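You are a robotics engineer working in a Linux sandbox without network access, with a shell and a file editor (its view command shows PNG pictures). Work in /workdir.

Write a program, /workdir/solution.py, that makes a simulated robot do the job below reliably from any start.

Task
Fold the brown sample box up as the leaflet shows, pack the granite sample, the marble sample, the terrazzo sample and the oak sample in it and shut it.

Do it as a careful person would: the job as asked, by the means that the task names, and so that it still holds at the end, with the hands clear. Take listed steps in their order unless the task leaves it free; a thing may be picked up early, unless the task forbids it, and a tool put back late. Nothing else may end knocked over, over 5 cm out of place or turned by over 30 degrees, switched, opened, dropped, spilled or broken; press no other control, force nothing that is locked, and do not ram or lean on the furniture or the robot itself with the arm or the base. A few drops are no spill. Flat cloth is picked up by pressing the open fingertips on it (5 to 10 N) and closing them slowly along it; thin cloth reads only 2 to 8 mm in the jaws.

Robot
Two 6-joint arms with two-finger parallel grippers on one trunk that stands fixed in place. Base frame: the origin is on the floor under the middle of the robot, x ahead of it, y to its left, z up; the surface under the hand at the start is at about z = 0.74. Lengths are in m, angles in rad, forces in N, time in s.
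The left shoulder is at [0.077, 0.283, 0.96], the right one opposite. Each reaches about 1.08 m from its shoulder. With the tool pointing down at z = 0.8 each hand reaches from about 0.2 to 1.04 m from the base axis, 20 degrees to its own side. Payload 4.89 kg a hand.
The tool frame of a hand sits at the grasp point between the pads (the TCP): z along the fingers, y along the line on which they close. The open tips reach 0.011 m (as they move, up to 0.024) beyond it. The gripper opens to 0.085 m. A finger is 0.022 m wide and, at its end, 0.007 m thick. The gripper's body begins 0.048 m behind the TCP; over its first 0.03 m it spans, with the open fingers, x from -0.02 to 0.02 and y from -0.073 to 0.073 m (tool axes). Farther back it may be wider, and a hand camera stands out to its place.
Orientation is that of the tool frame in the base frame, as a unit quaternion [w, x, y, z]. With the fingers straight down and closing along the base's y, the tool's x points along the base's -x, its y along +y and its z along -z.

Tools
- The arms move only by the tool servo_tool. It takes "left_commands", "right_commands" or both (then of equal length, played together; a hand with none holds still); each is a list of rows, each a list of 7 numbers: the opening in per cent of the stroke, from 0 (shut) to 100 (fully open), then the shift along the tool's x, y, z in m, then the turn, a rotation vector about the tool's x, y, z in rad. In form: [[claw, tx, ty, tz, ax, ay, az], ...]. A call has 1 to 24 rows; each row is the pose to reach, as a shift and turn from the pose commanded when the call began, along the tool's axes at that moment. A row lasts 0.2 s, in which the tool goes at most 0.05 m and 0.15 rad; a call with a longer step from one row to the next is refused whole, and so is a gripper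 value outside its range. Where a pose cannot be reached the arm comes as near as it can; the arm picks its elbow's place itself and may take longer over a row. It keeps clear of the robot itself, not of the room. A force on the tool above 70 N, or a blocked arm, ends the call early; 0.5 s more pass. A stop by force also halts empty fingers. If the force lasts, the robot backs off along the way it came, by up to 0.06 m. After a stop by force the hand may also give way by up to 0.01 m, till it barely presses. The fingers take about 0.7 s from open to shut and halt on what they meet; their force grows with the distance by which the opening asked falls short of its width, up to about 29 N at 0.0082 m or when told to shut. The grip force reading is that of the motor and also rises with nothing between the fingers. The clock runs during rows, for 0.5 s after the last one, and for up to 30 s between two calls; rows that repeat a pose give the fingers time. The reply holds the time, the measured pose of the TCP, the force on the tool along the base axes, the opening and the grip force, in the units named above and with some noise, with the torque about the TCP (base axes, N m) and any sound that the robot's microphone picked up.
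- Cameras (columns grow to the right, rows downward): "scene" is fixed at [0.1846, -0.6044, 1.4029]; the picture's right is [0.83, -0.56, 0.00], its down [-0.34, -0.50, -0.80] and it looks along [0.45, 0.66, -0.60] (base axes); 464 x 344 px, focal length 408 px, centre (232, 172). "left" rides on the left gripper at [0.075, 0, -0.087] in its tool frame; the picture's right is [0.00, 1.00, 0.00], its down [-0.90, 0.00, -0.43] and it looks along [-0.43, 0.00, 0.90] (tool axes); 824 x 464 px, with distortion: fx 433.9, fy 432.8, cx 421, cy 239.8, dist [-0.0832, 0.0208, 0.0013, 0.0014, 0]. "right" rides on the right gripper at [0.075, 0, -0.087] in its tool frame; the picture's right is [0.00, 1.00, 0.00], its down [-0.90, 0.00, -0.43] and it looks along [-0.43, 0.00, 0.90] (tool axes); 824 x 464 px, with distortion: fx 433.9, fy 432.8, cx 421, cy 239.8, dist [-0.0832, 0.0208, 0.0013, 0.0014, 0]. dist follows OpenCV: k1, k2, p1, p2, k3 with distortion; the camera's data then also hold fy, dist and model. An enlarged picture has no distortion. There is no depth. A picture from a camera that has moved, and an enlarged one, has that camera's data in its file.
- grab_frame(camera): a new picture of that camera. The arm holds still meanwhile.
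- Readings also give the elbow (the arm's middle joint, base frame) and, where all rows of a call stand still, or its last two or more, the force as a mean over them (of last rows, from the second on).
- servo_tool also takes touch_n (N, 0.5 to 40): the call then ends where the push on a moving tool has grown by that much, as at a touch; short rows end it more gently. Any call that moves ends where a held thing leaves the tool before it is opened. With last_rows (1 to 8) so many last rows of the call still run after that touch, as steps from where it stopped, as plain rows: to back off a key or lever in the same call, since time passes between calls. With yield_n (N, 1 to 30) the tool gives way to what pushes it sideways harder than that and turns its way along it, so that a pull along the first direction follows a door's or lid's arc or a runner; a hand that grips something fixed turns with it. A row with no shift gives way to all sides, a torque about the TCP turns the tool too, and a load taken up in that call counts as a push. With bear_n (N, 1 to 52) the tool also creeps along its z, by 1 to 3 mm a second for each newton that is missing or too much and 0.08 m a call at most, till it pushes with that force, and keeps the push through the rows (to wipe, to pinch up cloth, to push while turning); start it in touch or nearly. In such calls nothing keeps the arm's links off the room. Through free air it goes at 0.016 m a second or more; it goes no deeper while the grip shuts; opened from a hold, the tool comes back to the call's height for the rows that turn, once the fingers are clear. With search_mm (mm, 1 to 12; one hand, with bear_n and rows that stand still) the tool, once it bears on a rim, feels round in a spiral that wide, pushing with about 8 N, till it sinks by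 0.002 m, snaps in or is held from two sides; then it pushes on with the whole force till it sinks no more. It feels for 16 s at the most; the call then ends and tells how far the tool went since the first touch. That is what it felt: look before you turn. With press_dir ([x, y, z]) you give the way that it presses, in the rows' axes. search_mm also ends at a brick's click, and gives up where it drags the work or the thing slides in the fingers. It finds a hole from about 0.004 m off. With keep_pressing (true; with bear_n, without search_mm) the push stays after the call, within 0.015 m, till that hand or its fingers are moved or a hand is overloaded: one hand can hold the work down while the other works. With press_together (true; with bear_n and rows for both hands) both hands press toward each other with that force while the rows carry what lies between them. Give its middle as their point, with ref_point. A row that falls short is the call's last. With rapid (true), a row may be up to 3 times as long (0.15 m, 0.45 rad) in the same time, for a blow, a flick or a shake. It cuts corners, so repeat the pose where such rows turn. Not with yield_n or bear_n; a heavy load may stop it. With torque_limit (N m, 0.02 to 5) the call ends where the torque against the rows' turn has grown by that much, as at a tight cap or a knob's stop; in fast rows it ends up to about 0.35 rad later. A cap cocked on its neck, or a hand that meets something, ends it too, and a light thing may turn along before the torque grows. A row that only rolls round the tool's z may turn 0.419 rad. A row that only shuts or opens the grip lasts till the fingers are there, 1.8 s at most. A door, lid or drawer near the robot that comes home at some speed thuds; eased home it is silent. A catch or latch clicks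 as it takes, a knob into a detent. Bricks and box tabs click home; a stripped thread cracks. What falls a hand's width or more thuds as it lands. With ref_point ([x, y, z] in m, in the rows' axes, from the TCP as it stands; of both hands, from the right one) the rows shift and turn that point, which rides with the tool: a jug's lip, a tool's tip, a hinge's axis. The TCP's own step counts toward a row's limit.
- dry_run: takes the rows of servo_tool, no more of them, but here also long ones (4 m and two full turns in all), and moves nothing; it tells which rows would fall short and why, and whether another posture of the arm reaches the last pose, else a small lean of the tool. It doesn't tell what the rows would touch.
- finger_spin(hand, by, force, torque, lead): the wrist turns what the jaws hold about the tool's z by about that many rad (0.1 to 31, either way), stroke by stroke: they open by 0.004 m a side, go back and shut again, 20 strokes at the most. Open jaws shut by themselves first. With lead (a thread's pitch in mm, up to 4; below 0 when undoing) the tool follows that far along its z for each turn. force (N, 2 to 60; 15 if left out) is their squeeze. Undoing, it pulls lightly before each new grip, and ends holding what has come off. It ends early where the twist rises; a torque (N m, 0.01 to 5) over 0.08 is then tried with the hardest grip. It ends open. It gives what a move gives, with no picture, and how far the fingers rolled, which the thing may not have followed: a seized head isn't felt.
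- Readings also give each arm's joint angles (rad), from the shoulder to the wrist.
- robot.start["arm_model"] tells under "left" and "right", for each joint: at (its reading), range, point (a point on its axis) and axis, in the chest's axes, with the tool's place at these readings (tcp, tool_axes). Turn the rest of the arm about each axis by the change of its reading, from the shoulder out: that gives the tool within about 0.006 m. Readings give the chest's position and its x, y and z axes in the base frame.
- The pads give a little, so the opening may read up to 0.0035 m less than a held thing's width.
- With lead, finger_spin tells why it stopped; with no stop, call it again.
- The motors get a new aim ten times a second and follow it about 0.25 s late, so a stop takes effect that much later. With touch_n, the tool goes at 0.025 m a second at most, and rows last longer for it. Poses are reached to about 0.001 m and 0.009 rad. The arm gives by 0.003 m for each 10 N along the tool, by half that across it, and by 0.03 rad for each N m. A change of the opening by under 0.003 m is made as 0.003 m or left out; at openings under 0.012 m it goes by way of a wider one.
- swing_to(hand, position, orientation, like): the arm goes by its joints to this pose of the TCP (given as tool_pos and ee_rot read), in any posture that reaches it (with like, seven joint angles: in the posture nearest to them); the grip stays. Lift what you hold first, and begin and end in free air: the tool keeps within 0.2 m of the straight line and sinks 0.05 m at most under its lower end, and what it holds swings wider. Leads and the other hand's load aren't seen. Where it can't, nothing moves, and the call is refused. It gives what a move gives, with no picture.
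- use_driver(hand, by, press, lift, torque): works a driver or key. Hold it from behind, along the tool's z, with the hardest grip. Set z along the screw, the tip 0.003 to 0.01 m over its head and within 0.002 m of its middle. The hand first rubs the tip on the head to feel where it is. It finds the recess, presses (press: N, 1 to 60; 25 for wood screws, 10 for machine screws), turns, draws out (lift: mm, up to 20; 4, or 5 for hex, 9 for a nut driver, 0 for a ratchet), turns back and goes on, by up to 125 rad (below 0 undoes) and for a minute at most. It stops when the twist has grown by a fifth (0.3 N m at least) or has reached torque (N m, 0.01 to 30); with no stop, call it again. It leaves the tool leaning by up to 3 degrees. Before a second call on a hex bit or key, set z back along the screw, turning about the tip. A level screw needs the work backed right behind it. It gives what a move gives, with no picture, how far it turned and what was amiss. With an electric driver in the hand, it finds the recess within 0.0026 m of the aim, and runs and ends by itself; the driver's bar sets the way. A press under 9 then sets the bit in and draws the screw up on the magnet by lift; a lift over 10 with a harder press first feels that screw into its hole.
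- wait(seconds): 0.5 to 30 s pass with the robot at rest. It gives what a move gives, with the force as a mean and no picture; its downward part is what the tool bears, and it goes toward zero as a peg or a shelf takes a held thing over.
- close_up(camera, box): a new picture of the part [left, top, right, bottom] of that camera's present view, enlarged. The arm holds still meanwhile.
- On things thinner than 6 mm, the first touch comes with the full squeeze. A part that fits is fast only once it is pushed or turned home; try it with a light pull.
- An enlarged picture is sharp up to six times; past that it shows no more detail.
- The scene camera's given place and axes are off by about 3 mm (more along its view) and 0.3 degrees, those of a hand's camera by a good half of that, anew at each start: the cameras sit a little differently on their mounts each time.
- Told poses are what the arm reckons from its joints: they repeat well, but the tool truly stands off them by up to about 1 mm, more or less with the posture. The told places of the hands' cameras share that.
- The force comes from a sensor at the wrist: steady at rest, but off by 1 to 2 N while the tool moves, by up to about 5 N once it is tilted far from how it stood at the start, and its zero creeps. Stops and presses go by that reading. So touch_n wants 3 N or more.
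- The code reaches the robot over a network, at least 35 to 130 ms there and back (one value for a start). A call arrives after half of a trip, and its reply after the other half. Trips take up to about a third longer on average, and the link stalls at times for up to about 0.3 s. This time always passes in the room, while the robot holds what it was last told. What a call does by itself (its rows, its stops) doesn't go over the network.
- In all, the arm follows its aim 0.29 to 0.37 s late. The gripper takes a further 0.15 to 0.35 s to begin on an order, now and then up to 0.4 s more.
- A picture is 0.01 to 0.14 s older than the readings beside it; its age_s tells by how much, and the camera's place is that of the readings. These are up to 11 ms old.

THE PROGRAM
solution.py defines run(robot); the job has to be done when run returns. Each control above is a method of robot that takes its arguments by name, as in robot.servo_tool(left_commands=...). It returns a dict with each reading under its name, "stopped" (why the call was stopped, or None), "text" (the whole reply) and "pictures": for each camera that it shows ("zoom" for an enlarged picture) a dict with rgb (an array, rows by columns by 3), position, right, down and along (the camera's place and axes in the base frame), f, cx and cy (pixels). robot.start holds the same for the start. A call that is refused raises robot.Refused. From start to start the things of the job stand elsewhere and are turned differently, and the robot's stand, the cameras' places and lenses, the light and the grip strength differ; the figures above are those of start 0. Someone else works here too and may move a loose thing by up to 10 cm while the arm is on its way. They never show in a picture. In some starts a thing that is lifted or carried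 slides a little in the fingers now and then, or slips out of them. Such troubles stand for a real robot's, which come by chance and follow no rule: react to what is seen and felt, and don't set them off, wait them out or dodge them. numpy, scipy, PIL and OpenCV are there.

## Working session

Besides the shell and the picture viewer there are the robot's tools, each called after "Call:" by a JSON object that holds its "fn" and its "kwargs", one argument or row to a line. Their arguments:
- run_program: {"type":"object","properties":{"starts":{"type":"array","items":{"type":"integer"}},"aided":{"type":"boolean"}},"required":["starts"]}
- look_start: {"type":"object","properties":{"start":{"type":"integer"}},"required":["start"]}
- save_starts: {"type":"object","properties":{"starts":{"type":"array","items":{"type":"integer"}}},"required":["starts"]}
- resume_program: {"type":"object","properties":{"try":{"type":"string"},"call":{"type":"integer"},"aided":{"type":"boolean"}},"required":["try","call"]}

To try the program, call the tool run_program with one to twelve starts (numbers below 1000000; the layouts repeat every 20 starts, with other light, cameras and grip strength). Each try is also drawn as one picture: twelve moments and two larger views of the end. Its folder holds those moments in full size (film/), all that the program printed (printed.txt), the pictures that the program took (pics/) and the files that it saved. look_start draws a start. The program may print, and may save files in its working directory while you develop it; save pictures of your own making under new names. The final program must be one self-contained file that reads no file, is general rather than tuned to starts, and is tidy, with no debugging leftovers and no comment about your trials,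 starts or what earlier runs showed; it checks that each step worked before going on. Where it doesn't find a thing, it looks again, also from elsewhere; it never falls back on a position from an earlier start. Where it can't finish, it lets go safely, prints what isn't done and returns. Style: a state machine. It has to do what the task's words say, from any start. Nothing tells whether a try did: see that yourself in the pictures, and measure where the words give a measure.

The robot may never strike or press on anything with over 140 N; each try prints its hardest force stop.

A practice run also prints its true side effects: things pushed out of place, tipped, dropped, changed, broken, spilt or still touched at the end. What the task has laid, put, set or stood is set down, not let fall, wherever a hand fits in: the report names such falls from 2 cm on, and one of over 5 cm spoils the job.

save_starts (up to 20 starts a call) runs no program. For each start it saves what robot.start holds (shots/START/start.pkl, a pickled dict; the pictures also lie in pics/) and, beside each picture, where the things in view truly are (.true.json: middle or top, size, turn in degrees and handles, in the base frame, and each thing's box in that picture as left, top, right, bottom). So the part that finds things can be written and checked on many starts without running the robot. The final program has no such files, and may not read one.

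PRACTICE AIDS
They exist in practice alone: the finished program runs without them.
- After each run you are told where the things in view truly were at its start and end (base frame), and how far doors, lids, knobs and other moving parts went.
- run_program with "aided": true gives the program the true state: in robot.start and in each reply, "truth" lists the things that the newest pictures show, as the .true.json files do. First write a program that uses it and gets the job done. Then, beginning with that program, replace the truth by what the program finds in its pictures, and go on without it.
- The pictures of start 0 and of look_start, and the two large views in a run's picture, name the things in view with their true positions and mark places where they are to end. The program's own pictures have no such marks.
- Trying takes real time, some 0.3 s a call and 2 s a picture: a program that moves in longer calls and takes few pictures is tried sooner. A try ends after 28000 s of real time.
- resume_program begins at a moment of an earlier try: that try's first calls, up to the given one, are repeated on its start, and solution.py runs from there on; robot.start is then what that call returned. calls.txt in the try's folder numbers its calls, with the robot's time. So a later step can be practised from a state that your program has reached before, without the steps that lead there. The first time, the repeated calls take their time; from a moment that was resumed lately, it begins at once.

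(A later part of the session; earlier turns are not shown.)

```bash
cd /workdir; f() { sed -n "$2" runs/034_start$1/log.txt | sed -E 's/(Rs|Ls|Rfe|Lfe|Rbe|Lbe|F|T|I)=(7[7-9]|8[0-9]|9[0-9]) //g; s/<raise_lid//' | cut -c1-140; echo; }; f 4 158,182p; f 8 160,178p; f 0 158,175p
```

```text
196 t402 approach<pin B(-1 34 14)F(0 -0 1) |0 0
197 t404 pin<roll_front B(-0 34 8)F(-6 2 30) |1 -0
198 t405 bear<pin B(-0 34 8)F(-1 2 38) |1 -0
199 t406 bear<pin B(-1 34 8)F(-2 -1 40) |1 -0
200 t408 travel<look B(-1 34 8)F(-1 -1 39) |1 -0
202 t410 travel<roll_front A(-45 -194 82)F(-0 0 1)g31.7 B(-1 35 8)F(-2 -1 40) |0 0
203 t412 roll_front A(-45 -179 54)F(-0 0 1)g31.7 B(-1 35 8)F(-1 -1 39) |0 0
204 t414 roll_front A(-45 -99 77)F(0 -1 -1)g31.7 B(-1 35 8)F(-1 -2 39) |0 0
205 t417 roll_front A(-45 -78 45)F(1 1 -1)g31.7 B(-1 35 8)F(-1 -1 40) |0 0
206 t419 roll_front A(-44 -76 43)F(0 0 -1)g31.7 B(-1 35 8)F(-1 -1 40) |0 0
207 t420 roll_front A(-45 -74 35)F(0 -0 -1)g31.7 B(-1 35 8)F(-1 -1 39) I=100 |0 0
208 t422 roll_front A(-45 -75 29)F(0 -0 -1)g28.8 B(-1 35 8)F(-1 -1 39) I=100 |0 0
209 t424 roll_front A(-45 -77 21)F(-0 -0 -1)g23.5 B(-1 35 8)F(-1 -1 40) I=100 |0 0
210 t425 roll_front A(-44 -80 17)F(0 -0 -2)g16.8 B(-1 35 8)F(-1 -1 39) I=100 |0 0
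211 t427 roll_front A(-45 -83 17)F(0 -1 0)g10.3 B(-1 35 8)F(-1 -2 39) I=100 |0 0
212 t429 roll_front A(-44 -83 17)F(-3 -2 2)g9.1 B(-1 35 8)F(-1 -1 39) I=102 |0 0
213 t430 ease_off<unpin A(-44 -83 16)F(-2 -1 4)g9.1 B(-1 35 8)F(1 0 2) I=102 |0 0
214 t431 unpin<roll_front A(-43 -83 16)F(-2 -0 3)g9.6 B(-2 35 14)F(0 -0 -1) I=102 |0 1
215 t434 roll_front A(-43 -83 16)F(-2 1 5)g9.1 B(56 -85 94)F(-1 1 0) I=102 |1 1
216 t436 approach<roll_front A(-43 -83 16)F(-1 -0 3)g9.1 B(56 -85 66)F(-1 -1 0) I=102 |1 1
217 t438 roll_front A(-43 -83 16)F(-2 -0 6)g9.1 B(56 -85 55)F(-0 1 1) I=102 |1 1
218 t439 roll_front A(-43 -83 16)F(0 0 4)g9.1 B(56 -85 54)F(-1 1 8) I=102 |1 1
219 t440 roll_front A(-43 -83 16)F(-0 -0 2)g9.1 B(56 -85 54)F(-2 2 12) I=102 |1 1
220 t441 roll_front A(-43 -83 16)F(0 -0 5)g9.1 B(56 -85 53)F(-4 3 19) I=102 |1 1
221 t442 roll_front A(-43 -83 16)F(2 -1 4)g9.1 B(57 -86 53)F(-5 4 25) I=101 |1 1

198 t402 travel<look B(-0 36 8)F(-1 -2 42) |0 0
200 t404 travel<roll_front A(-46 -194 82)F(0 0 -0)g32.0 B(-0 36 8)F(-1 -2 43) |0 0
201 t406 roll_front A(-45 -180 54)F(0 -0 0)g32.0 B(-0 36 8)F(-1 -1 42) |0 0
202 t408 roll_front A(-45 -99 76)F(-0 -0 0)g32.0 B(-0 36 8)F(-1 -2 42) |0 0
203 t411 roll_front A(-46 -78 46)F(-0 1 0)g32.0 B(-0 36 8)F(-1 -1 42) |0 0
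204 t413 roll_front A(-45 -77 42)F(-1 0 -1)g32.0 B(-0 36 8)F(-1 -2 42) |0 0
205 t414 roll_front A(-45 -75 35)F(-0 -0 -0)g32.0 B(-0 36 8)F(-1 -2 42) |0 0
206 t416 roll_front A(-45 -76 28)F(-0 1 -0)g28.8 B(-0 36 8)F(-1 -2 42) |0 0
207 t417 roll_front A(-45 -77 21)F(-0 0 -0)g24.0 B(-0 36 8)F(-1 -1 42) |0 0
208 t419 roll_front A(-45 -80 18)F(-0 -2 1)g17.2 B(-0 36 8)F(-1 -1 42) |0 0
209 t420 roll_front A(-45 -83 17)F(-1 -1 -0)g10.4 B(-0 36 8)F(-1 -1 42) |0 0
210 t422 roll_front A(-45 -84 16)F(0 -3 3)g9.2 B(-0 36 8)F(-1 -1 42) I=100 |0 0
211 t423 ease_off<unpin A(-44 -83 16)F(-1 -1 1)g9.2 B(0 36 8)F(0 0 2) I=100 |1 1
212 t424 unpin<roll_front A(-44 -82 16)F(-1 -2 7)g9.2 B(0 36 14)F(0 -0 0) I=100 |0 1
213 t427 roll_front A(-45 -82 16)F(-0 2 2)g9.2 B(57 -86 94)F(-0 -1 1) I=100 |1 1
214 t429 approach<roll_front A(-45 -82 16)F(1 1 1)g9.2 B(57 -85 66)F(-0 -2 1) I=100 |1 1
215 t430 roll_front A(-45 -82 16)F(1 1 2)g9.2 B(57 -85 55)F(-0 -0 3) I=100 |1 1
216 t431 roll_front A(-44 -83 16)F(-0 -1 5)g9.2 B(57 -85 54)F(-2 2 9) I=100 |1 1
217 t432 roll_front A(-44 -82 16)F(0 0 2)g9.2 B(57 -85 54)F(-4 2 17) I=100 |1 1

198 t394 travel<look A(-93 -45 31)F(-3 -1 8)g4.8 |1 -4
200 t398 travel A(-91 -47 31)F(-3 -0 7)g4.8 B(-1 367 95)F(-0 -1 0) |0 0
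201 t400 raise_lid A(-91 -53 37)F(-0 -1 8)g4.3 B(-1 367 95)F(-0 -1 0) |0 0 tilt10
202 t403 approach A(-91 -53 37)F(0 -0 8)g4.3 B(-1 367 37)F(-0 0 0) |0 0 tilt10
203 t404 raise_lid A(-91 -52 37)F(0 -0 8)g4.1 B(1 330 36)F(-0 -0 0) |0 0 tilt10
204 t406 raise_lid A(-91 -47 31)F(-1 0 7)g4.1 B(1 330 36)F(0 -0 0) Lid=7 |0 2 tilt1
205 t407 bear A(-90 -47 31)F(-3 1 18)g4.1 B(1 330 36)F(0 -0 0) Lid=7 |0 2 tilt1
206 t413 raise_lid A(-90 -47 31)F(-1 1 18)g4.1 B(-0 17 213)F(0 1 -0) Lid=26 Fl=2 |0 2 tilt1
207 t414 raise_lid A(-90 -47 31)F(-1 0 18)g4.1 B(1 -39 173)F(-0 1 -0) Lid=48 Fl=2 |0 2
208 t421 raise_lid A(-90 -47 31)F(-2 -0 19)g4.1 B(0 -39 173)F(-0 1 -1) Lid=48 Fl=2 |0 2 tilt1
209 t424 raise_lid A(-90 -47 31)F(-2 -0 19)g4.1 B(1 247 174)F(0 -0 -1) Lid=24 Fl=2 |0 3
210 t426 raise_lid A(-90 -47 31)F(-1 0 19)g4.1 B=44 Fl=2 |0 3
211 t427 ease_off<unpinch A(-90 -47 31)F(-0 -1 0)g3.6 B=44 Fl=2 |-1 4 tilt1
212 t429 set_gap<unpinch A(-91 -47 31)F(0 -0 -4)g43.9 B=43 Fl=2 |-2 5
213 t430 unpinch A(-90 -47 79)F(0 0 -6)g43.9 Lid=23 Fl=2 |-2 5
214 t435 travel<look B=43 Lid=23 Fl=2 |-2 5
217 t436 travel<look B=43 Lid=23 Fl=2 |0 0
220 t441 travel<pinch A(-92 -45 77)F(0 0 -5)g43.9 B=43 Fl=2 |0 0
```

```bash
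cd /workdir; f() { sed -n "$2" runs/034_start$1/log.txt | sed -E 's/(Rs|Ls|Rfe|Lfe|Rbe|Lbe)=(7[7-9]|8[0-9]|9[0-3]) //g; s/<roll_front//; s/roll_front/r/' | cut -c1-140; echo; }; f 8 178,189p;  f() { sed -n "$2" runs/034_start$1/log.txt | grep -v "travel<look" | sed -E 's/(Rs|Ls|Rfe|Lfe|Rbe|Lbe|F|T|I)=(7[7-9]|8[0-9]|9[0-9]) //g; s/<(fold_wings|fold_flap|pack|tuck_wings|tuck_flap)//' | cut -c1-140; echo; }; f 12 175,310p
```

```text
217 t432 r A(-44 -82 16)F(0 0 2)g9.2 B(57 -85 54)F(-4 2 17) F=90 T=80 I=100 |1 1
218 t434 r A(-44 -82 16)F(1 0 2)g9.2 B(57 -85 54)F(-5 2 23) F=90 T=80 I=100 |1 1
219 t435 r A(-44 -82 16)F(2 1 1)g9.2 B(57 -85 54)F(-7 2 30) F=90 T=80 I=100 |1 1
220 t436 r A(-44 -82 16)F(3 1 1)g9.2 B(57 -85 54)F(-9 1 37) F=90 T=80 I=100 |1 1
221 t437 r A(-44 -82 16)F(3 1 1)g9.2 B(57 -85 54)F(-9 -0 44) F=90 T=81 I=100 |1 1
222 t438 r A(-44 -83 16)F(4 1 -0)g9.2 B(57 -85 53)F(-11 -0 50) F=90 T=81 I=99 |1 1
223 t439 r A(-44 -83 15)F(5 2 -1)g9.2 B(58 -85 53)F(-13 -0 58) F=90 T=83 I=98 |1 1
224 t443 r A(-44 -82 15)F(6 1 -1)g9.2 B(58 -85 53)F(-11 1 55) F=90 T=86 I=94 |2 1 tilt1
225 t444 ease_off A(-44 -82 15)F(3 0 1)g9.2 B(58 -85 54)F(-1 1 4) F=90 T=87 I=94 |2 1
226 t446 r A(-44 -82 15)F(-0 0 1)g9.2 B(58 -6 112)F(-0 0 -0) F=90 T=87 I=94 |1 1
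227 t447 ease_off A(-44 -82 15)F(-0 -1 6)g9.2 B(58 -6 112)F(-0 0 -1) F=90 T=87 I=94 |1 2
228 t450 set_gap A(-44 -83 15)F(0 1 -1)g50.0 B(58 -6 112)F(0 0 -0) F=89 T=85 I=94 |2 1

220 t459 travel<pinch A(-92 -45 77)F(1 2 -4)g44.5 B=43 Fl=2 |0 0
221 t461 approach<pinch A(-92 -45 29)F(-0 2 2)g44.2 B=43 Fl=2 |0 0
222 t464 pinch<hold_tray A(-92 -45 28)F(-0 -0 1)g3.5 B=42 |-0 -4 tilt1
225 t469 travel A(-91 -42 28)F(-1 -1 1)g3.5 B=42 |0 0 tilt1
226 t472 fold_wings A(-91 -43 28)F(-0 -0 1)g3.2 B(117 190 186)F(-0 0 0)g60.2 B=42 Lid=23 |0 0 tilt1
227 t475 approach A(-91 -43 28)F(-0 -1 1)g3.2 B(116 166 131)F(0 1 -0)g60.2 Lid=23 |0 0 tilt1
228 t477 set_gap<grip_card A(-91 -43 28)F(0 -1 1)g3.2 B(116 166 132)F(-1 -1 -0)g2.9 Lid=24 |0 0 tilt1
229 t483 fold_wings A(-90 -43 29)F(2 0 3)g3.2 B(79 141 144)F(-0 -2 -2)g3.2 Lid=22 Rw=106 |2 -1 tilt1
230 t490 fold_wings A(-90 -43 29)F(2 0 3)g3.2 B(79 141 143)F(-0 -2 -2)g3.2 Lid=22 Rw=106 |1 0 tilt1
231 t492 fold_wings A(-90 -43 29)F(1 1 4)g3.2 B(100 143 143)F(-2 -2 -1)g2.9 Lid=22 Rw=62 |1 0 tilt1
232 t494 set_gap A(-91 -43 28)F(1 0 1)g3.2 B(100 144 143)F(-0 -0 -0)g24.0 Lid=22 Rw=62 |1 1 tilt1
233 t495 fold_wings A(-90 -43 28)F(1 -0 0)g3.2 B=42 Rw=62 |1 1 tilt1
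236 t502 travel A(-92 -42 28)F(1 -0 1)g3.2 B=42 |0 0 tilt1
237 t505 fold_wings A(-92 -42 28)F(1 -0 1)g3.2 B(-116 197 185)F(0 -0 0)g60.5 B=42 Lid=22 |0 0 tilt1
238 t508 approach A(-92 -42 28)F(1 -0 1)g3.2 B(-115 171 131)F(0 -0 0)g60.5 B=42 Lid=22 |0 0 tilt1
239 t510 set_gap<grip_card A(-92 -42 28)F(1 -0 1)g3.2 B(-116 171 131)F(-1 -1 -0)g3.2 B=42 Lid=22 |0 0 tilt1
240 t516 fold_wings A(-91 -42 28)F(2 -0 0)g3.2 B(-78 146 143)F(-1 0 0)g3.2 B=42 Lid=23 Lw=108 |0 0
241 t522 fold_wings A(-91 -42 28)F(2 -0 0)g3.2 B(-78 146 143)F(-1 0 -0)g3.2 B=42 Lid=23 Lw=108 |0 0
242 t524 fold_wings A(-92 -42 28)F(1 -1 1)g3.2 B(-101 147 142)F(1 -0 -1)g2.9 B=42 Lid=23 Lw=63 |-1 1
243 t526 set_gap A(-92 -42 28)F(1 -1 0)g3.2 B(-101 147 143)F(1 -1 -1)g24.0 B=42 Lid=23 Lw=62 |0 0
244 t528 fold_wings A(-92 -42 28)F(1 -1 -0)g3.2 B=42 Lw=62 |0 0
245 t529 ease_off<unpinch A(-91 -42 28)F(0 0 0)g3.2 B=42 Lw=62 |0 0
246 t531 set_gap<unpinch A(-91 -42 28)F(1 -1 -6)g44.2 B=42 Lw=62 |0 0
247 t532 unpinch A(-91 -42 76)F(1 -1 -6)g44.2 B=42 Lw=62 |0 0
254 t545 travel<pinch A(-92 -45 76)F(1 -1 -7)g44.2 B=42 Lw=62 |0 0
255 t547 approach<pinch A(-92 -45 29)F(2 1 1)g44.5 B=42 Lw=62 |0 0
256 t550 pinch<hold_tray A(-92 -46 28)F(-3 -1 3)g3.2 B=41 Lw=62 |-0 -6 tilt1
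259 t554 travel A(-91 -42 28)F(-2 -2 3)g3.2 B=41 Lid=22 |0 0 tilt1
260 t557 approach A(-91 -42 28)F(-2 -1 3)g3.2 B(-2 203 190)F(-0 0 -0)g60.5 Lid=22 Rw=61 Lw=62 |0 0 tilt1
261 t560 set_gap<grip_card A(-91 -42 28)F(-2 -1 3)g3.2 B(-1 203 190)F(0 -0 -0)g3.2 Lid=22 Rw=61 Lw=62 |0 0 tilt1
262 t564 fold_flap A(-91 -41 28)F(-0 0 2)g3.2 B(1 218 161)F(2 0 0)g3.2 Lid=23 Fl=106 Rw=61 Lw=62 |1 1
263 t571 fold_flap A(-91 -41 28)F(-0 -1 2)g3.2 B(1 218 161)F(2 -0 0)g3.2 Lid=23 Fl=106 Rw=61 Lw=62 |1 1
264 t572 fold_flap A(-91 -42 28)F(-1 -1 2)g3.2 B(1 190 189)F(2 1 -0)g3.2 Lid=25 Fl=62 Rw=61 Lw=62 |0 0
265 t575 set_gap A(-91 -42 28)F(-1 -1 2)g3.2 B(1 190 188)F(2 1 -0)g30.1 Lid=24 Fl=61 Rw=61 Lw=62 |1 1
266 t576 fold_flap A(-91 -42 28)F(-1 -1 2)g3.2 Lid=24 Fl=61 Rw=61 Lw=62 |1 1
269 t579 ease_off<unpinch A(-92 -42 28)F(1 1 2)g3.2 B=39 Fl=61 Lw=62 |0 0
270 t582 set_gap<unpinch A(-92 -42 28)F(-0 -2 -7)g44.2 B=39 Fl=61 Lw=62 |-1 -1
271 t583 unpinch A(-92 -43 75)F(-0 -2 -7)g44.2 B=39 Fl=61 Lw=62 |-1 -1
278 t594 travel B(136 382 90)F(1 0 0)g85.1 B=39 Lid=24 Fl=61 Rw=61 Lw=62 |0 0
280 t596 pack B(136 381 30)F(1 0 0)g66.6 B=39 Lid=24 Fl=61 Rw=61 Lw=62 |0 0
281 t598 approach B(136 381 0)F(1 0 0)g66.6 B=39 Lid=24 Fl=61 Rw=61 Lw=62 |0 0
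282 t600 set_gap B(136 381 0)F(0 0 -0)g48.0 B=39 Lid=24 Fl=61 Rw=61 Lw=62 |0 0
283 t605 pack B(30 37 70)F(1 -0 -2)g48.0 B=39 Lid=24 Rw=61 |0 0
284 t606 pack B(0 36 63)F(0 0 -2)g48.0 B=39 Lid=24 |0 0
285 t607 pack B(0 37 34)F(0 -0 -2)g48.0 B=39 Lid=24 |0 0
286 t610 pack B(1 36 3)F(-1 -0 2)g48.0 B=37 Lid=24 |0 0
287 t612 set_gap B(1 36 3)F(-0 -0 1)g56.3 B=37 Lid=24 |0 0
288 t613 pack B(0 36 73)F(-1 -0 1)g56.3 B=37 Lid=24 |0 0
292 t622 travel B=37 Lid=24 Fl=61 Rw=61 |0 0
293 t625 travel B(334 60 91)F(-0 -1 2)g85.1 B=37 Lid=24 Rw=61 |0 0
295 t626 pack B(334 60 31)F(0 -0 1)g66.6 B=37 Lid=24 Rw=61 |0 0
296 t628 approach B(334 60 2)F(-1 -0 2)g66.6 B=37 Lid=24 Rw=61 |0 0
297 t630 set_gap B(334 60 2)F(0 -0 -0)g48.0 B=37 Lid=24 Rw=61 |0 0
298 t634 pack B(0 -34 63)F(0 -0 -2)g48.0 B=37 Lid=24 |0 0
299 t635 pack B(0 -33 33)F(0 -0 -2)g48.0 B=37 Lid=24 |0 0
300 t638 pack B(0 -33 5)F(-0 -0 2)g48.0 B=37 Lid=24 |0 0
301 t639 set_gap B(0 -33 5)F(0 0 2)g56.3 B=37 Lid=24 |0 0
302 t641 pack B(-1 -33 75)F(-0 0 1)g56.3 B=37 Lid=24 |0 0
306 t648 travel A(-246 -296 88)F(-1 -2 -6)g85.1 Lid=24 Fl=61 Rw=61 Lw=62 |0 0
308 t650 pack A(-245 -295 28)F(-1 -2 -6)g78.4 Lid=24 Fl=61 Rw=61 Lw=62 |0 0
309 t652 approach A(-246 -295 -2)F(-1 -2 -6)g78.4 Lid=24 Fl=61 Rw=61 Lw=62 |0 0
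310 t654 set_gap A(-245 -295 -2)F(0 -0 0)g60.2 Lid=24 Fl=61 Rw=61 Lw=62 |0 0
311 t659 pack A(54 2 60)F(0 -1 -2)g60.2 B=37 Rw=61 |0 0
312 t660 pack A(54 2 31)F(0 -0 -1)g60.2 B=37 Rw=61 |0 0
313 t663 pack A(53 2 2)F(0 -0 2)g60.2 B=37 Fl=61 |0 0
314 t665 set_gap A(53 2 2)F(-0 -0 2)g68.5 B=37 Fl=61 |0 0
315 t666 pack A(53 2 72)F(0 0 1)g68.5 B=37 Rw=61 |0 0
319 t672 travel A(105 -230 89)F(0 -0 2)g85.1 Lid=24 Fl=61 Rw=61 Lw=62 |0 0
321 t674 pack A(105 -229 28)F(0 -0 1)g78.4 Lid=24 Fl=61 Lw=62 |0 0
322 t676 approach A(105 -229 -2)F(0 -0 1)g78.4 Lid=24 Fl=61 Lw=62 |0 0
323 t678 set_gap A(106 -229 -2)F(-0 -0 2)g60.2 Lid=24 Fl=61 Lw=62 |0 0
324 t681 pack A(-54 1 61)F(-0 -0 -0)g60.2 B=37 |0 0
325 t682 pack A(-54 1 31)F(0 0 -0)g60.2 B=37 |0 0
326 t685 pack A(-53 1 1)F(-0 -0 1)g60.2 B=37 |0 0
327 t687 set_gap A(-53 1 1)F(-0 -0 1)g68.8 B=37 |0 0
328 t688 pack A(-54 2 71)F(-0 -0 0)g68.8 B=37 Lw=62 |0 0
335 t696 travel B=37 Lid=24 Fl=61 Rw=61 Lw=62 |0 0
336 t698 tuck_wings A(-129 157 142)F(-0 0 0) B(129 156 145)F(-1 0 1) B=37 Lid=24 Fl=61 Rw=61 Lw=62 |0 0
337 t700 tuck_wings A(-94 158 143)F(-4 1 -0) B(95 156 144)F(4 -1 -1) B=36 Lid=24 Fl=61 Rw=98 Lw=98 |0 0
338 t706 tuck_wings A(-94 -9 127)F(-2 1 0) B(95 -10 128)F(3 1 -1) Lid=36 Fl=61 Rw=97 Lw=97 |0 0
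339 t708 tuck_wings A(-95 -37 87)F(-2 1 0) B(94 -38 88)F(2 1 0) Lid=53 Fl=61 Rw=98 Lw=96 |0 0
340 t711 tuck_wings A(-120 -37 147)F(0 -0 -1) B(119 -37 148)F(0 0 -1) Lid=53 Fl=61 Rw=86 Lw=89 |0 0
347 t720 travel A(-1 -161 176)F(1 -0 -2) B(-0 91 116)F(0 -0 0) B=90 Lid=53 Fl=61 Rw=86 Lw=89 |0 0
348 t722 approach A(-1 -161 176)F(1 -0 -2) B(-1 67 84)F(0 -0 0) B=90 Lid=53 Fl=61 Rw=86 Lw=89 |0 0
349 t724 tuck_flap A(-1 -161 176)F(1 -0 -2) B(0 55 66)F(-1 1 6) B=90 Lid=68 Fl=61 Rw=87 Lw=89 |0 0
350 t726 tuck_flap A(-1 -161 176)F(1 -0 -2) B(0 119 77)F(-0 -0 -0) B=90 Lid=68 Fl=61 Rw=87 Lw=89 |0 0
351 t729 approach A(-1 -161 176)F(1 -0 -1) B(0 115 35)F(0 0 0) B=90 Lid=68 Fl=61 Rw=87 Lw=89 |0 0
352 t730 tuck_flap A(-1 -161 176)F(1 -0 -2) B(0 99 35)F(0 1 -0) B=90 Lid=68 Fl=61 Rw=87 Lw=89 |0 0
353 t732 tuck_flap A(-0 -113 118)F(1 -0 -2) B(0 99 35)F(-0 1 -1) B=90 Lid=68 Fl=61 Rw=87 Lw=89 |0 0
354 t733 approach A(-0 -98 101)F(1 -0 -2) B(0 99 36)F(-0 1 -1) B=90 Lid=68 Fl=61 Rw=87 Lw=89 |0 0
355 t738 tuck_flap A(0 -82 56)F(0 -3 2) B(0 99 36)F(0 3 -1) B=90 Lid=76 Fl=102 Rw=87 Lw=88 |0 0
356 t740 tuck_flap A(-0 -121 115)F(-0 0 -0) B(0 99 36)F(0 2 -1) B=90 Lid=76 Fl=96 Rw=87 Lw=88 |0 0
357 t742 tuck_flap A(-0 -121 115)F(-0 0 -0) B(0 119 96)F(0 -0 -1) B=90 Lid=76 Fl=96 Rw=87 Lw=88 |0 0
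364 t752 travel<press_lid A(-1 -45 115)F(-0 -0 0) B=90 Lid=76 Fl=96 Rw=87 Lw=88 |0 0
365 t756 press_lid A(0 -46 56)F(1 -0 3) B=88 Lid=93 Fl=87 Rw=88 Lw=88 |0 0
366 t762 press_lid A(0 -46 56)F(-0 0 1) B=88 Lid=93 Fl=87 Rw=88 Lw=88 |0 0
367 t764 press_lid A(1 -46 76)F(0 0 -0) B=88 Lid=93 Fl=87 Rw=88 Lw=88 |0 0
```

View /workdir/runs/034_start12/film.png

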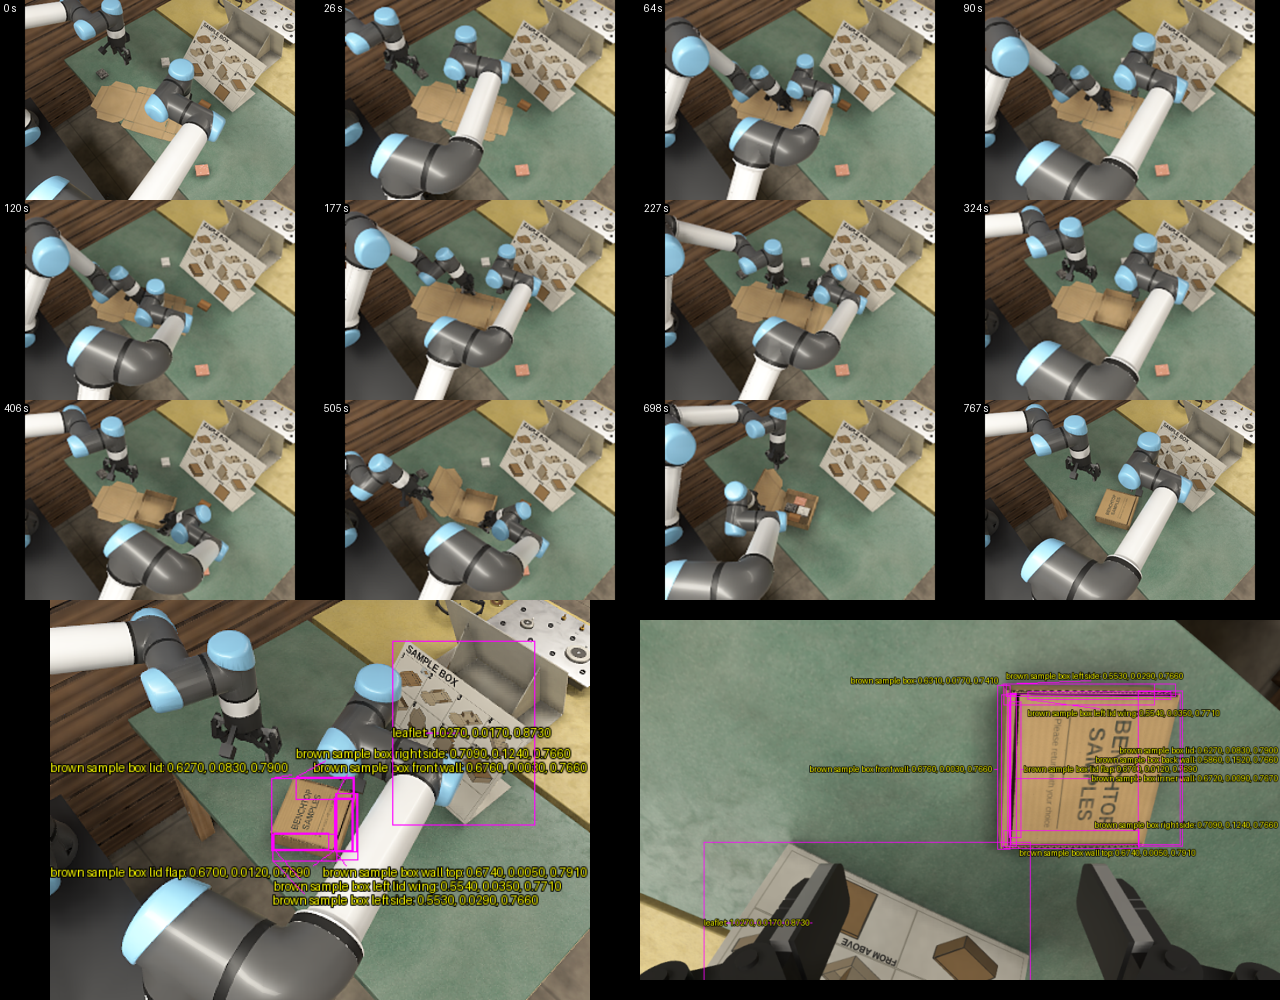

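```bash
cd /workdir; wc -l src/*.py dev/*.py; cat src/a_base.py
```

```text
   214 src/a_base.py
   236 src/c_robot.py
   495 src/d_job.py
   170 src/e_job.py
   117 src/z_aid.py
    12 dev/build.py
    27 dev/e1.py
    28 dev/e2.py
    11 dev/e3.py
    25 dev/e4.py
     4 dev/e5.py
    21 dev/e6.py
     3 dev/e7.py
    19 dev/e8.py
     9 dev/ed.py
   109 dev/kin.py
    85 dev/lib0.py
   102 dev/lib1.py
    17 dev/looks.py
    19 dev/mock.py
    67 dev/mock2.py
    24 dev/ortho.py
     4 dev/pre.py
    65 dev/st1.py
    52 dev/st2.py
    33 dev/st3.py
    29 dev/st4.py
    16 dev/st5.py
    17 dev/static.py
    30 dev/x1.py
  2060 total
"""Fold the sample box as the leaflet shows, pack the four samples in it and shut it.

Lengths are in mm and angles in degrees; only Rig and View speak the robot's units.
The work is laid out in the box's own frame: u leads away from the robot, v toward the
lid and z up from the table. The "front" hand is the one on the side of the front wall,
the "rear" hand the one on the side of the lid.
"""
import re
from collections import Counter, namedtuple
from contextlib import suppress
from itertools import product

import cv2
import numpy as np
from scipy.optimize import least_squares
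from scipy.spatial import cKDTree
from scipy.spatial.distance import cdist
from scipy.spatial.transform import Rotation

U, V, Z = np.eye(3)
TABLE = 740.0
NEAR, FAR = -1, 1


class Snag(Exception):
    """A step did not go as it should; the hands back off and it is tried again."""


# ------------------------------------------------------------------ geometry

def vec(*xs):
    return np.array(xs, float)


def unit(v):
    return v / np.linalg.norm(v)


def sin(deg):
    return np.sin(np.radians(deg))


def cos(deg):
    return np.cos(np.radians(deg))


def swing(a, b, deg):
    """The direction a, turned by deg toward b."""
    return a * cos(deg) + b * sin(deg)


def turn(rotvec):
    """The matrix of a rotation vector in degrees."""
    return Rotation.from_rotvec(np.radians(rotvec)).as_matrix()


def turn_between(a, b):
    """The rotation vector, in the axes a, that turns them into the axes b."""
    return np.degrees(Rotation.from_matrix(a.T @ b).as_rotvec())


Pose = namedtuple("Pose", "point axes gap")  # of a TCP in the base frame; gap None keeps the opening


def between(a, b, share):
    return Pose(a.point + (b.point - a.point) * share, a.axes @ turn(turn_between(a.axes, b.axes) * share), b.gap)


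def interpolate(starts, ways, step, twist):
    """Cut the hands' ways, which run side by side, into steps of at most that length and turn."""
    now, steps = {hand: starts[hand] for hand in ways}, []
    for i in range(max(map(len, ways.values()))):
        goal = {hand: way[min(i, len(way) - 1)] for hand, way in ways.items()}
        goal = {hand: p if p.gap is not None else p._replace(gap=now[hand].gap) for hand, p in goal.items()}
        count = max(max(np.linalg.norm(goal[h].point - now[h].point) / step,
                        np.linalg.norm(turn_between(now[h].axes, goal[h].axes)) / twist) for h in ways)
        count = max(1, int(np.ceil(count)))
        steps += [{h: between(now[h], goal[h], (j + 1) / count) for h in ways} for j in range(count)]
        now = goal
    return steps


def pointing(along, camera):
    """Tool axes with the fingers along a direction and the camera as near as may be to a side."""
    z = unit(along)
    x = unit(camera - z * (camera @ z))
    return np.c_[x, np.cross(z, x), z]


def leaning(toward, deg, camera):
    """Tool axes with the fingers down and the wrist leaning toward a side."""
    return pointing(-swing(Z, toward, deg), camera)


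DOWN = pointing(-Z, -U)


def tip(gap=0):
    """The middle between the fingertips, in tool axes."""
    return vec(0, 0, np.interp(gap, [0, 20, 43, 60, 75, 85], [24, 24, 22, 19, 15, 11.5]))


def tip_edge(axes, toward):
    """The point of the shut fingertips that lies farthest in a direction, in tool axes."""
    x, y, _ = toward @ axes
    return tip() + vec(11 * np.sign(x) * (abs(x) > 0.02), 7 * np.sign(y) * (abs(y) > 0.02), 0)


# ------------------------------------------------------------------ the box

CARD = 2.9
MID = CARD / 2
SIDE_U, WALL_V, EAR_V = 91.5, 86.5, 83.2
WALL, WALL_TOP, INNER_WALL = 49.1, 6.8, 47.7
LID, WING_U, FLAP = 163.1, 87.0, 41.0
RIM = WALL + CARD
SAMPLE = vec(48, 60, 20)

Panel = namedtuple("Panel", "parent hinge outward outline")  # as it lies in the flat blank


def cut_blank():
    """The panels of the blank; those that come in pairs are named (kind, NEAR or FAR)."""
    def both_sides(half):
        return half + [(-u, v) for u, v in reversed(half)]

    panels = {
        "floor": (None, (0, 0), V, both_sides([(91.5, -86.5), (91.5, 86.5)])),
        "front": ("floor", (0, -86.5), -V, both_sides([(93, -86.5), (93, -135.5)])),
        "top": ("front", (0, -135.5), -V, both_sides([(88.7, -135.5), (88.7, -142.3)])),
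        "inner": ("top", (0, -142.3), -V,
                  both_sides([(88.7, -142.3), (86, -190), (69, -190), (67, -193), (37, -193), (35, -190)])),
        "back": ("floor", (0, 86.5), V, both_sides([(91.7, 86.5), (91.7, 135.6)])),
        "lid": ("back", (0, 135.6), V, both_sides([(88, 135.6), (88, 298.7)])),
        "flap": ("lid", (0, 298.7), V, both_sides([(82, 298.7), (70.5, 339.5)])),
    }
    pairs = {
        "side": ("floor", (91.5, 0), U, [(91.5, -83.5), (140.7, -83.5), (140.7, 83.5), (91.5, 83.5)]),
        "front ear": ("side", (0, -83.2), -V,
                      [(94.5, -83.2), (139, -83.2), (139, -123.5), (129, -143.5), (94.5, -143.5)]),
        "back ear": ("side", (0, 83.2), V, [(94.5, 83.2), (139, 83.2), (139, 119.5), (129, 139.5), (94.5, 139.5)]),
        "wing": ("lid", (87, 0), U,
                 [(87, 142), (94, 144), (102, 149), (111, 158), (119, 170), (128, 187), (128, 276), (87, 292)]),
    }
    blank = {name: Panel(parent, vec(*hinge, MID), outward, vec(*[(u, v, MID) for u, v in outline]))
             for name, (parent, hinge, outward, outline) in panels.items()}
    for (kind, (parent, hinge, outward, outline)), s in product(pairs.items(), (NEAR, FAR)):
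        flip = vec(s, 1, 1)
        blank[kind, s] = Panel((parent, s) if parent in pairs else parent, vec(*hinge, MID) * flip, outward * flip,
                               vec(*[(u, v, MID) for u, v in outline]) * flip)
    return blank


BLANK = cut_blank()


class Place:
    """A frame on the table, mirrored if its sense is -1."""

    def __init__(self, x, y, heading, sense=1):
        self.x, self.y, self.heading, self.sense = x, y, heading, sense
        self.origin = vec(x, y, TABLE)
        self.axes = np.c_[swing(U, V, heading), sense * swing(V, -U, heading), Z]

    def to_base(self, points):
        return self.origin + points @ self.axes.T

    def from_base(self, points):
        return (points - self.origin) @ self.axes

    def pose(self, point, axes=DOWN, ref=tip(), gap=None):
        """The pose that puts the tool's point ref at a point of this frame."""
        return Pose(self.to_base(point - axes @ ref), self.axes @ axes * vec(1, self.sense, 1), gap)

    def where(self, pose, ref=tip()):
        """Where in this frame a pose puts the tool's point ref."""
        return self.from_base(pose.point + pose.axes @ (ref * vec(1, self.sense, 1)))


def fold_up(folds):
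    """For each panel, the rotation and shift that take it from the flat blank to these fold angles."""
    moves = {None: (np.eye(3), np.zeros(3))}
    for name, panel in BLANK.items():
        axes, shift = moves[panel.parent]
        fold = turn(np.cross(panel.outward, Z) * folds.get(name, 0))
        moves[name] = axes @ fold, shift + axes @ (panel.hinge - fold @ panel.hinge)
    return moves


def lid_axes(back, lid):
    """The middle of the lid's hinge, the way along the lid and the normal on its inner face."""
    return vec(0, WALL_V, MID) + WALL * swing(V, Z, back), swing(V, Z, back + lid), swing(Z, -V, back + lid)


def on_panel(hinge, outward, inward, angle, reach):
    """The point of a panel's outer face at that reach from its hinge, when folded toward inward."""
    return hinge + reach * swing(outward, inward, angle) - MID * swing(inward, -outward, angle)


def box_points(place, folds, spacing=8):
    """Points that cover the box, in the base frame."""
    moves, points = fold_up(folds), []
    for name, panel in BLANK.items():
        low, high = panel.outline.min(0), panel.outline.max(0)
        grid = product(*(np.linspace(low[i], high[i], int((high[i] - low[i]) / spacing) + 2) for i in range(2)), [MID])
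        points.append(np.array(list(grid)) @ moves[name][0].T + moves[name][1])
    return place.to_base(np.vstack(points))


def sample_points(place):
    """Points that cover the top and the upper sides of a sample, in the base frame."""
    return place.to_base(np.array(list(product(np.linspace(-0.5, 0.5, 9), np.linspace(-0.5, 0.5, 11), (0.3, 1)))) * SAMPLE)
```

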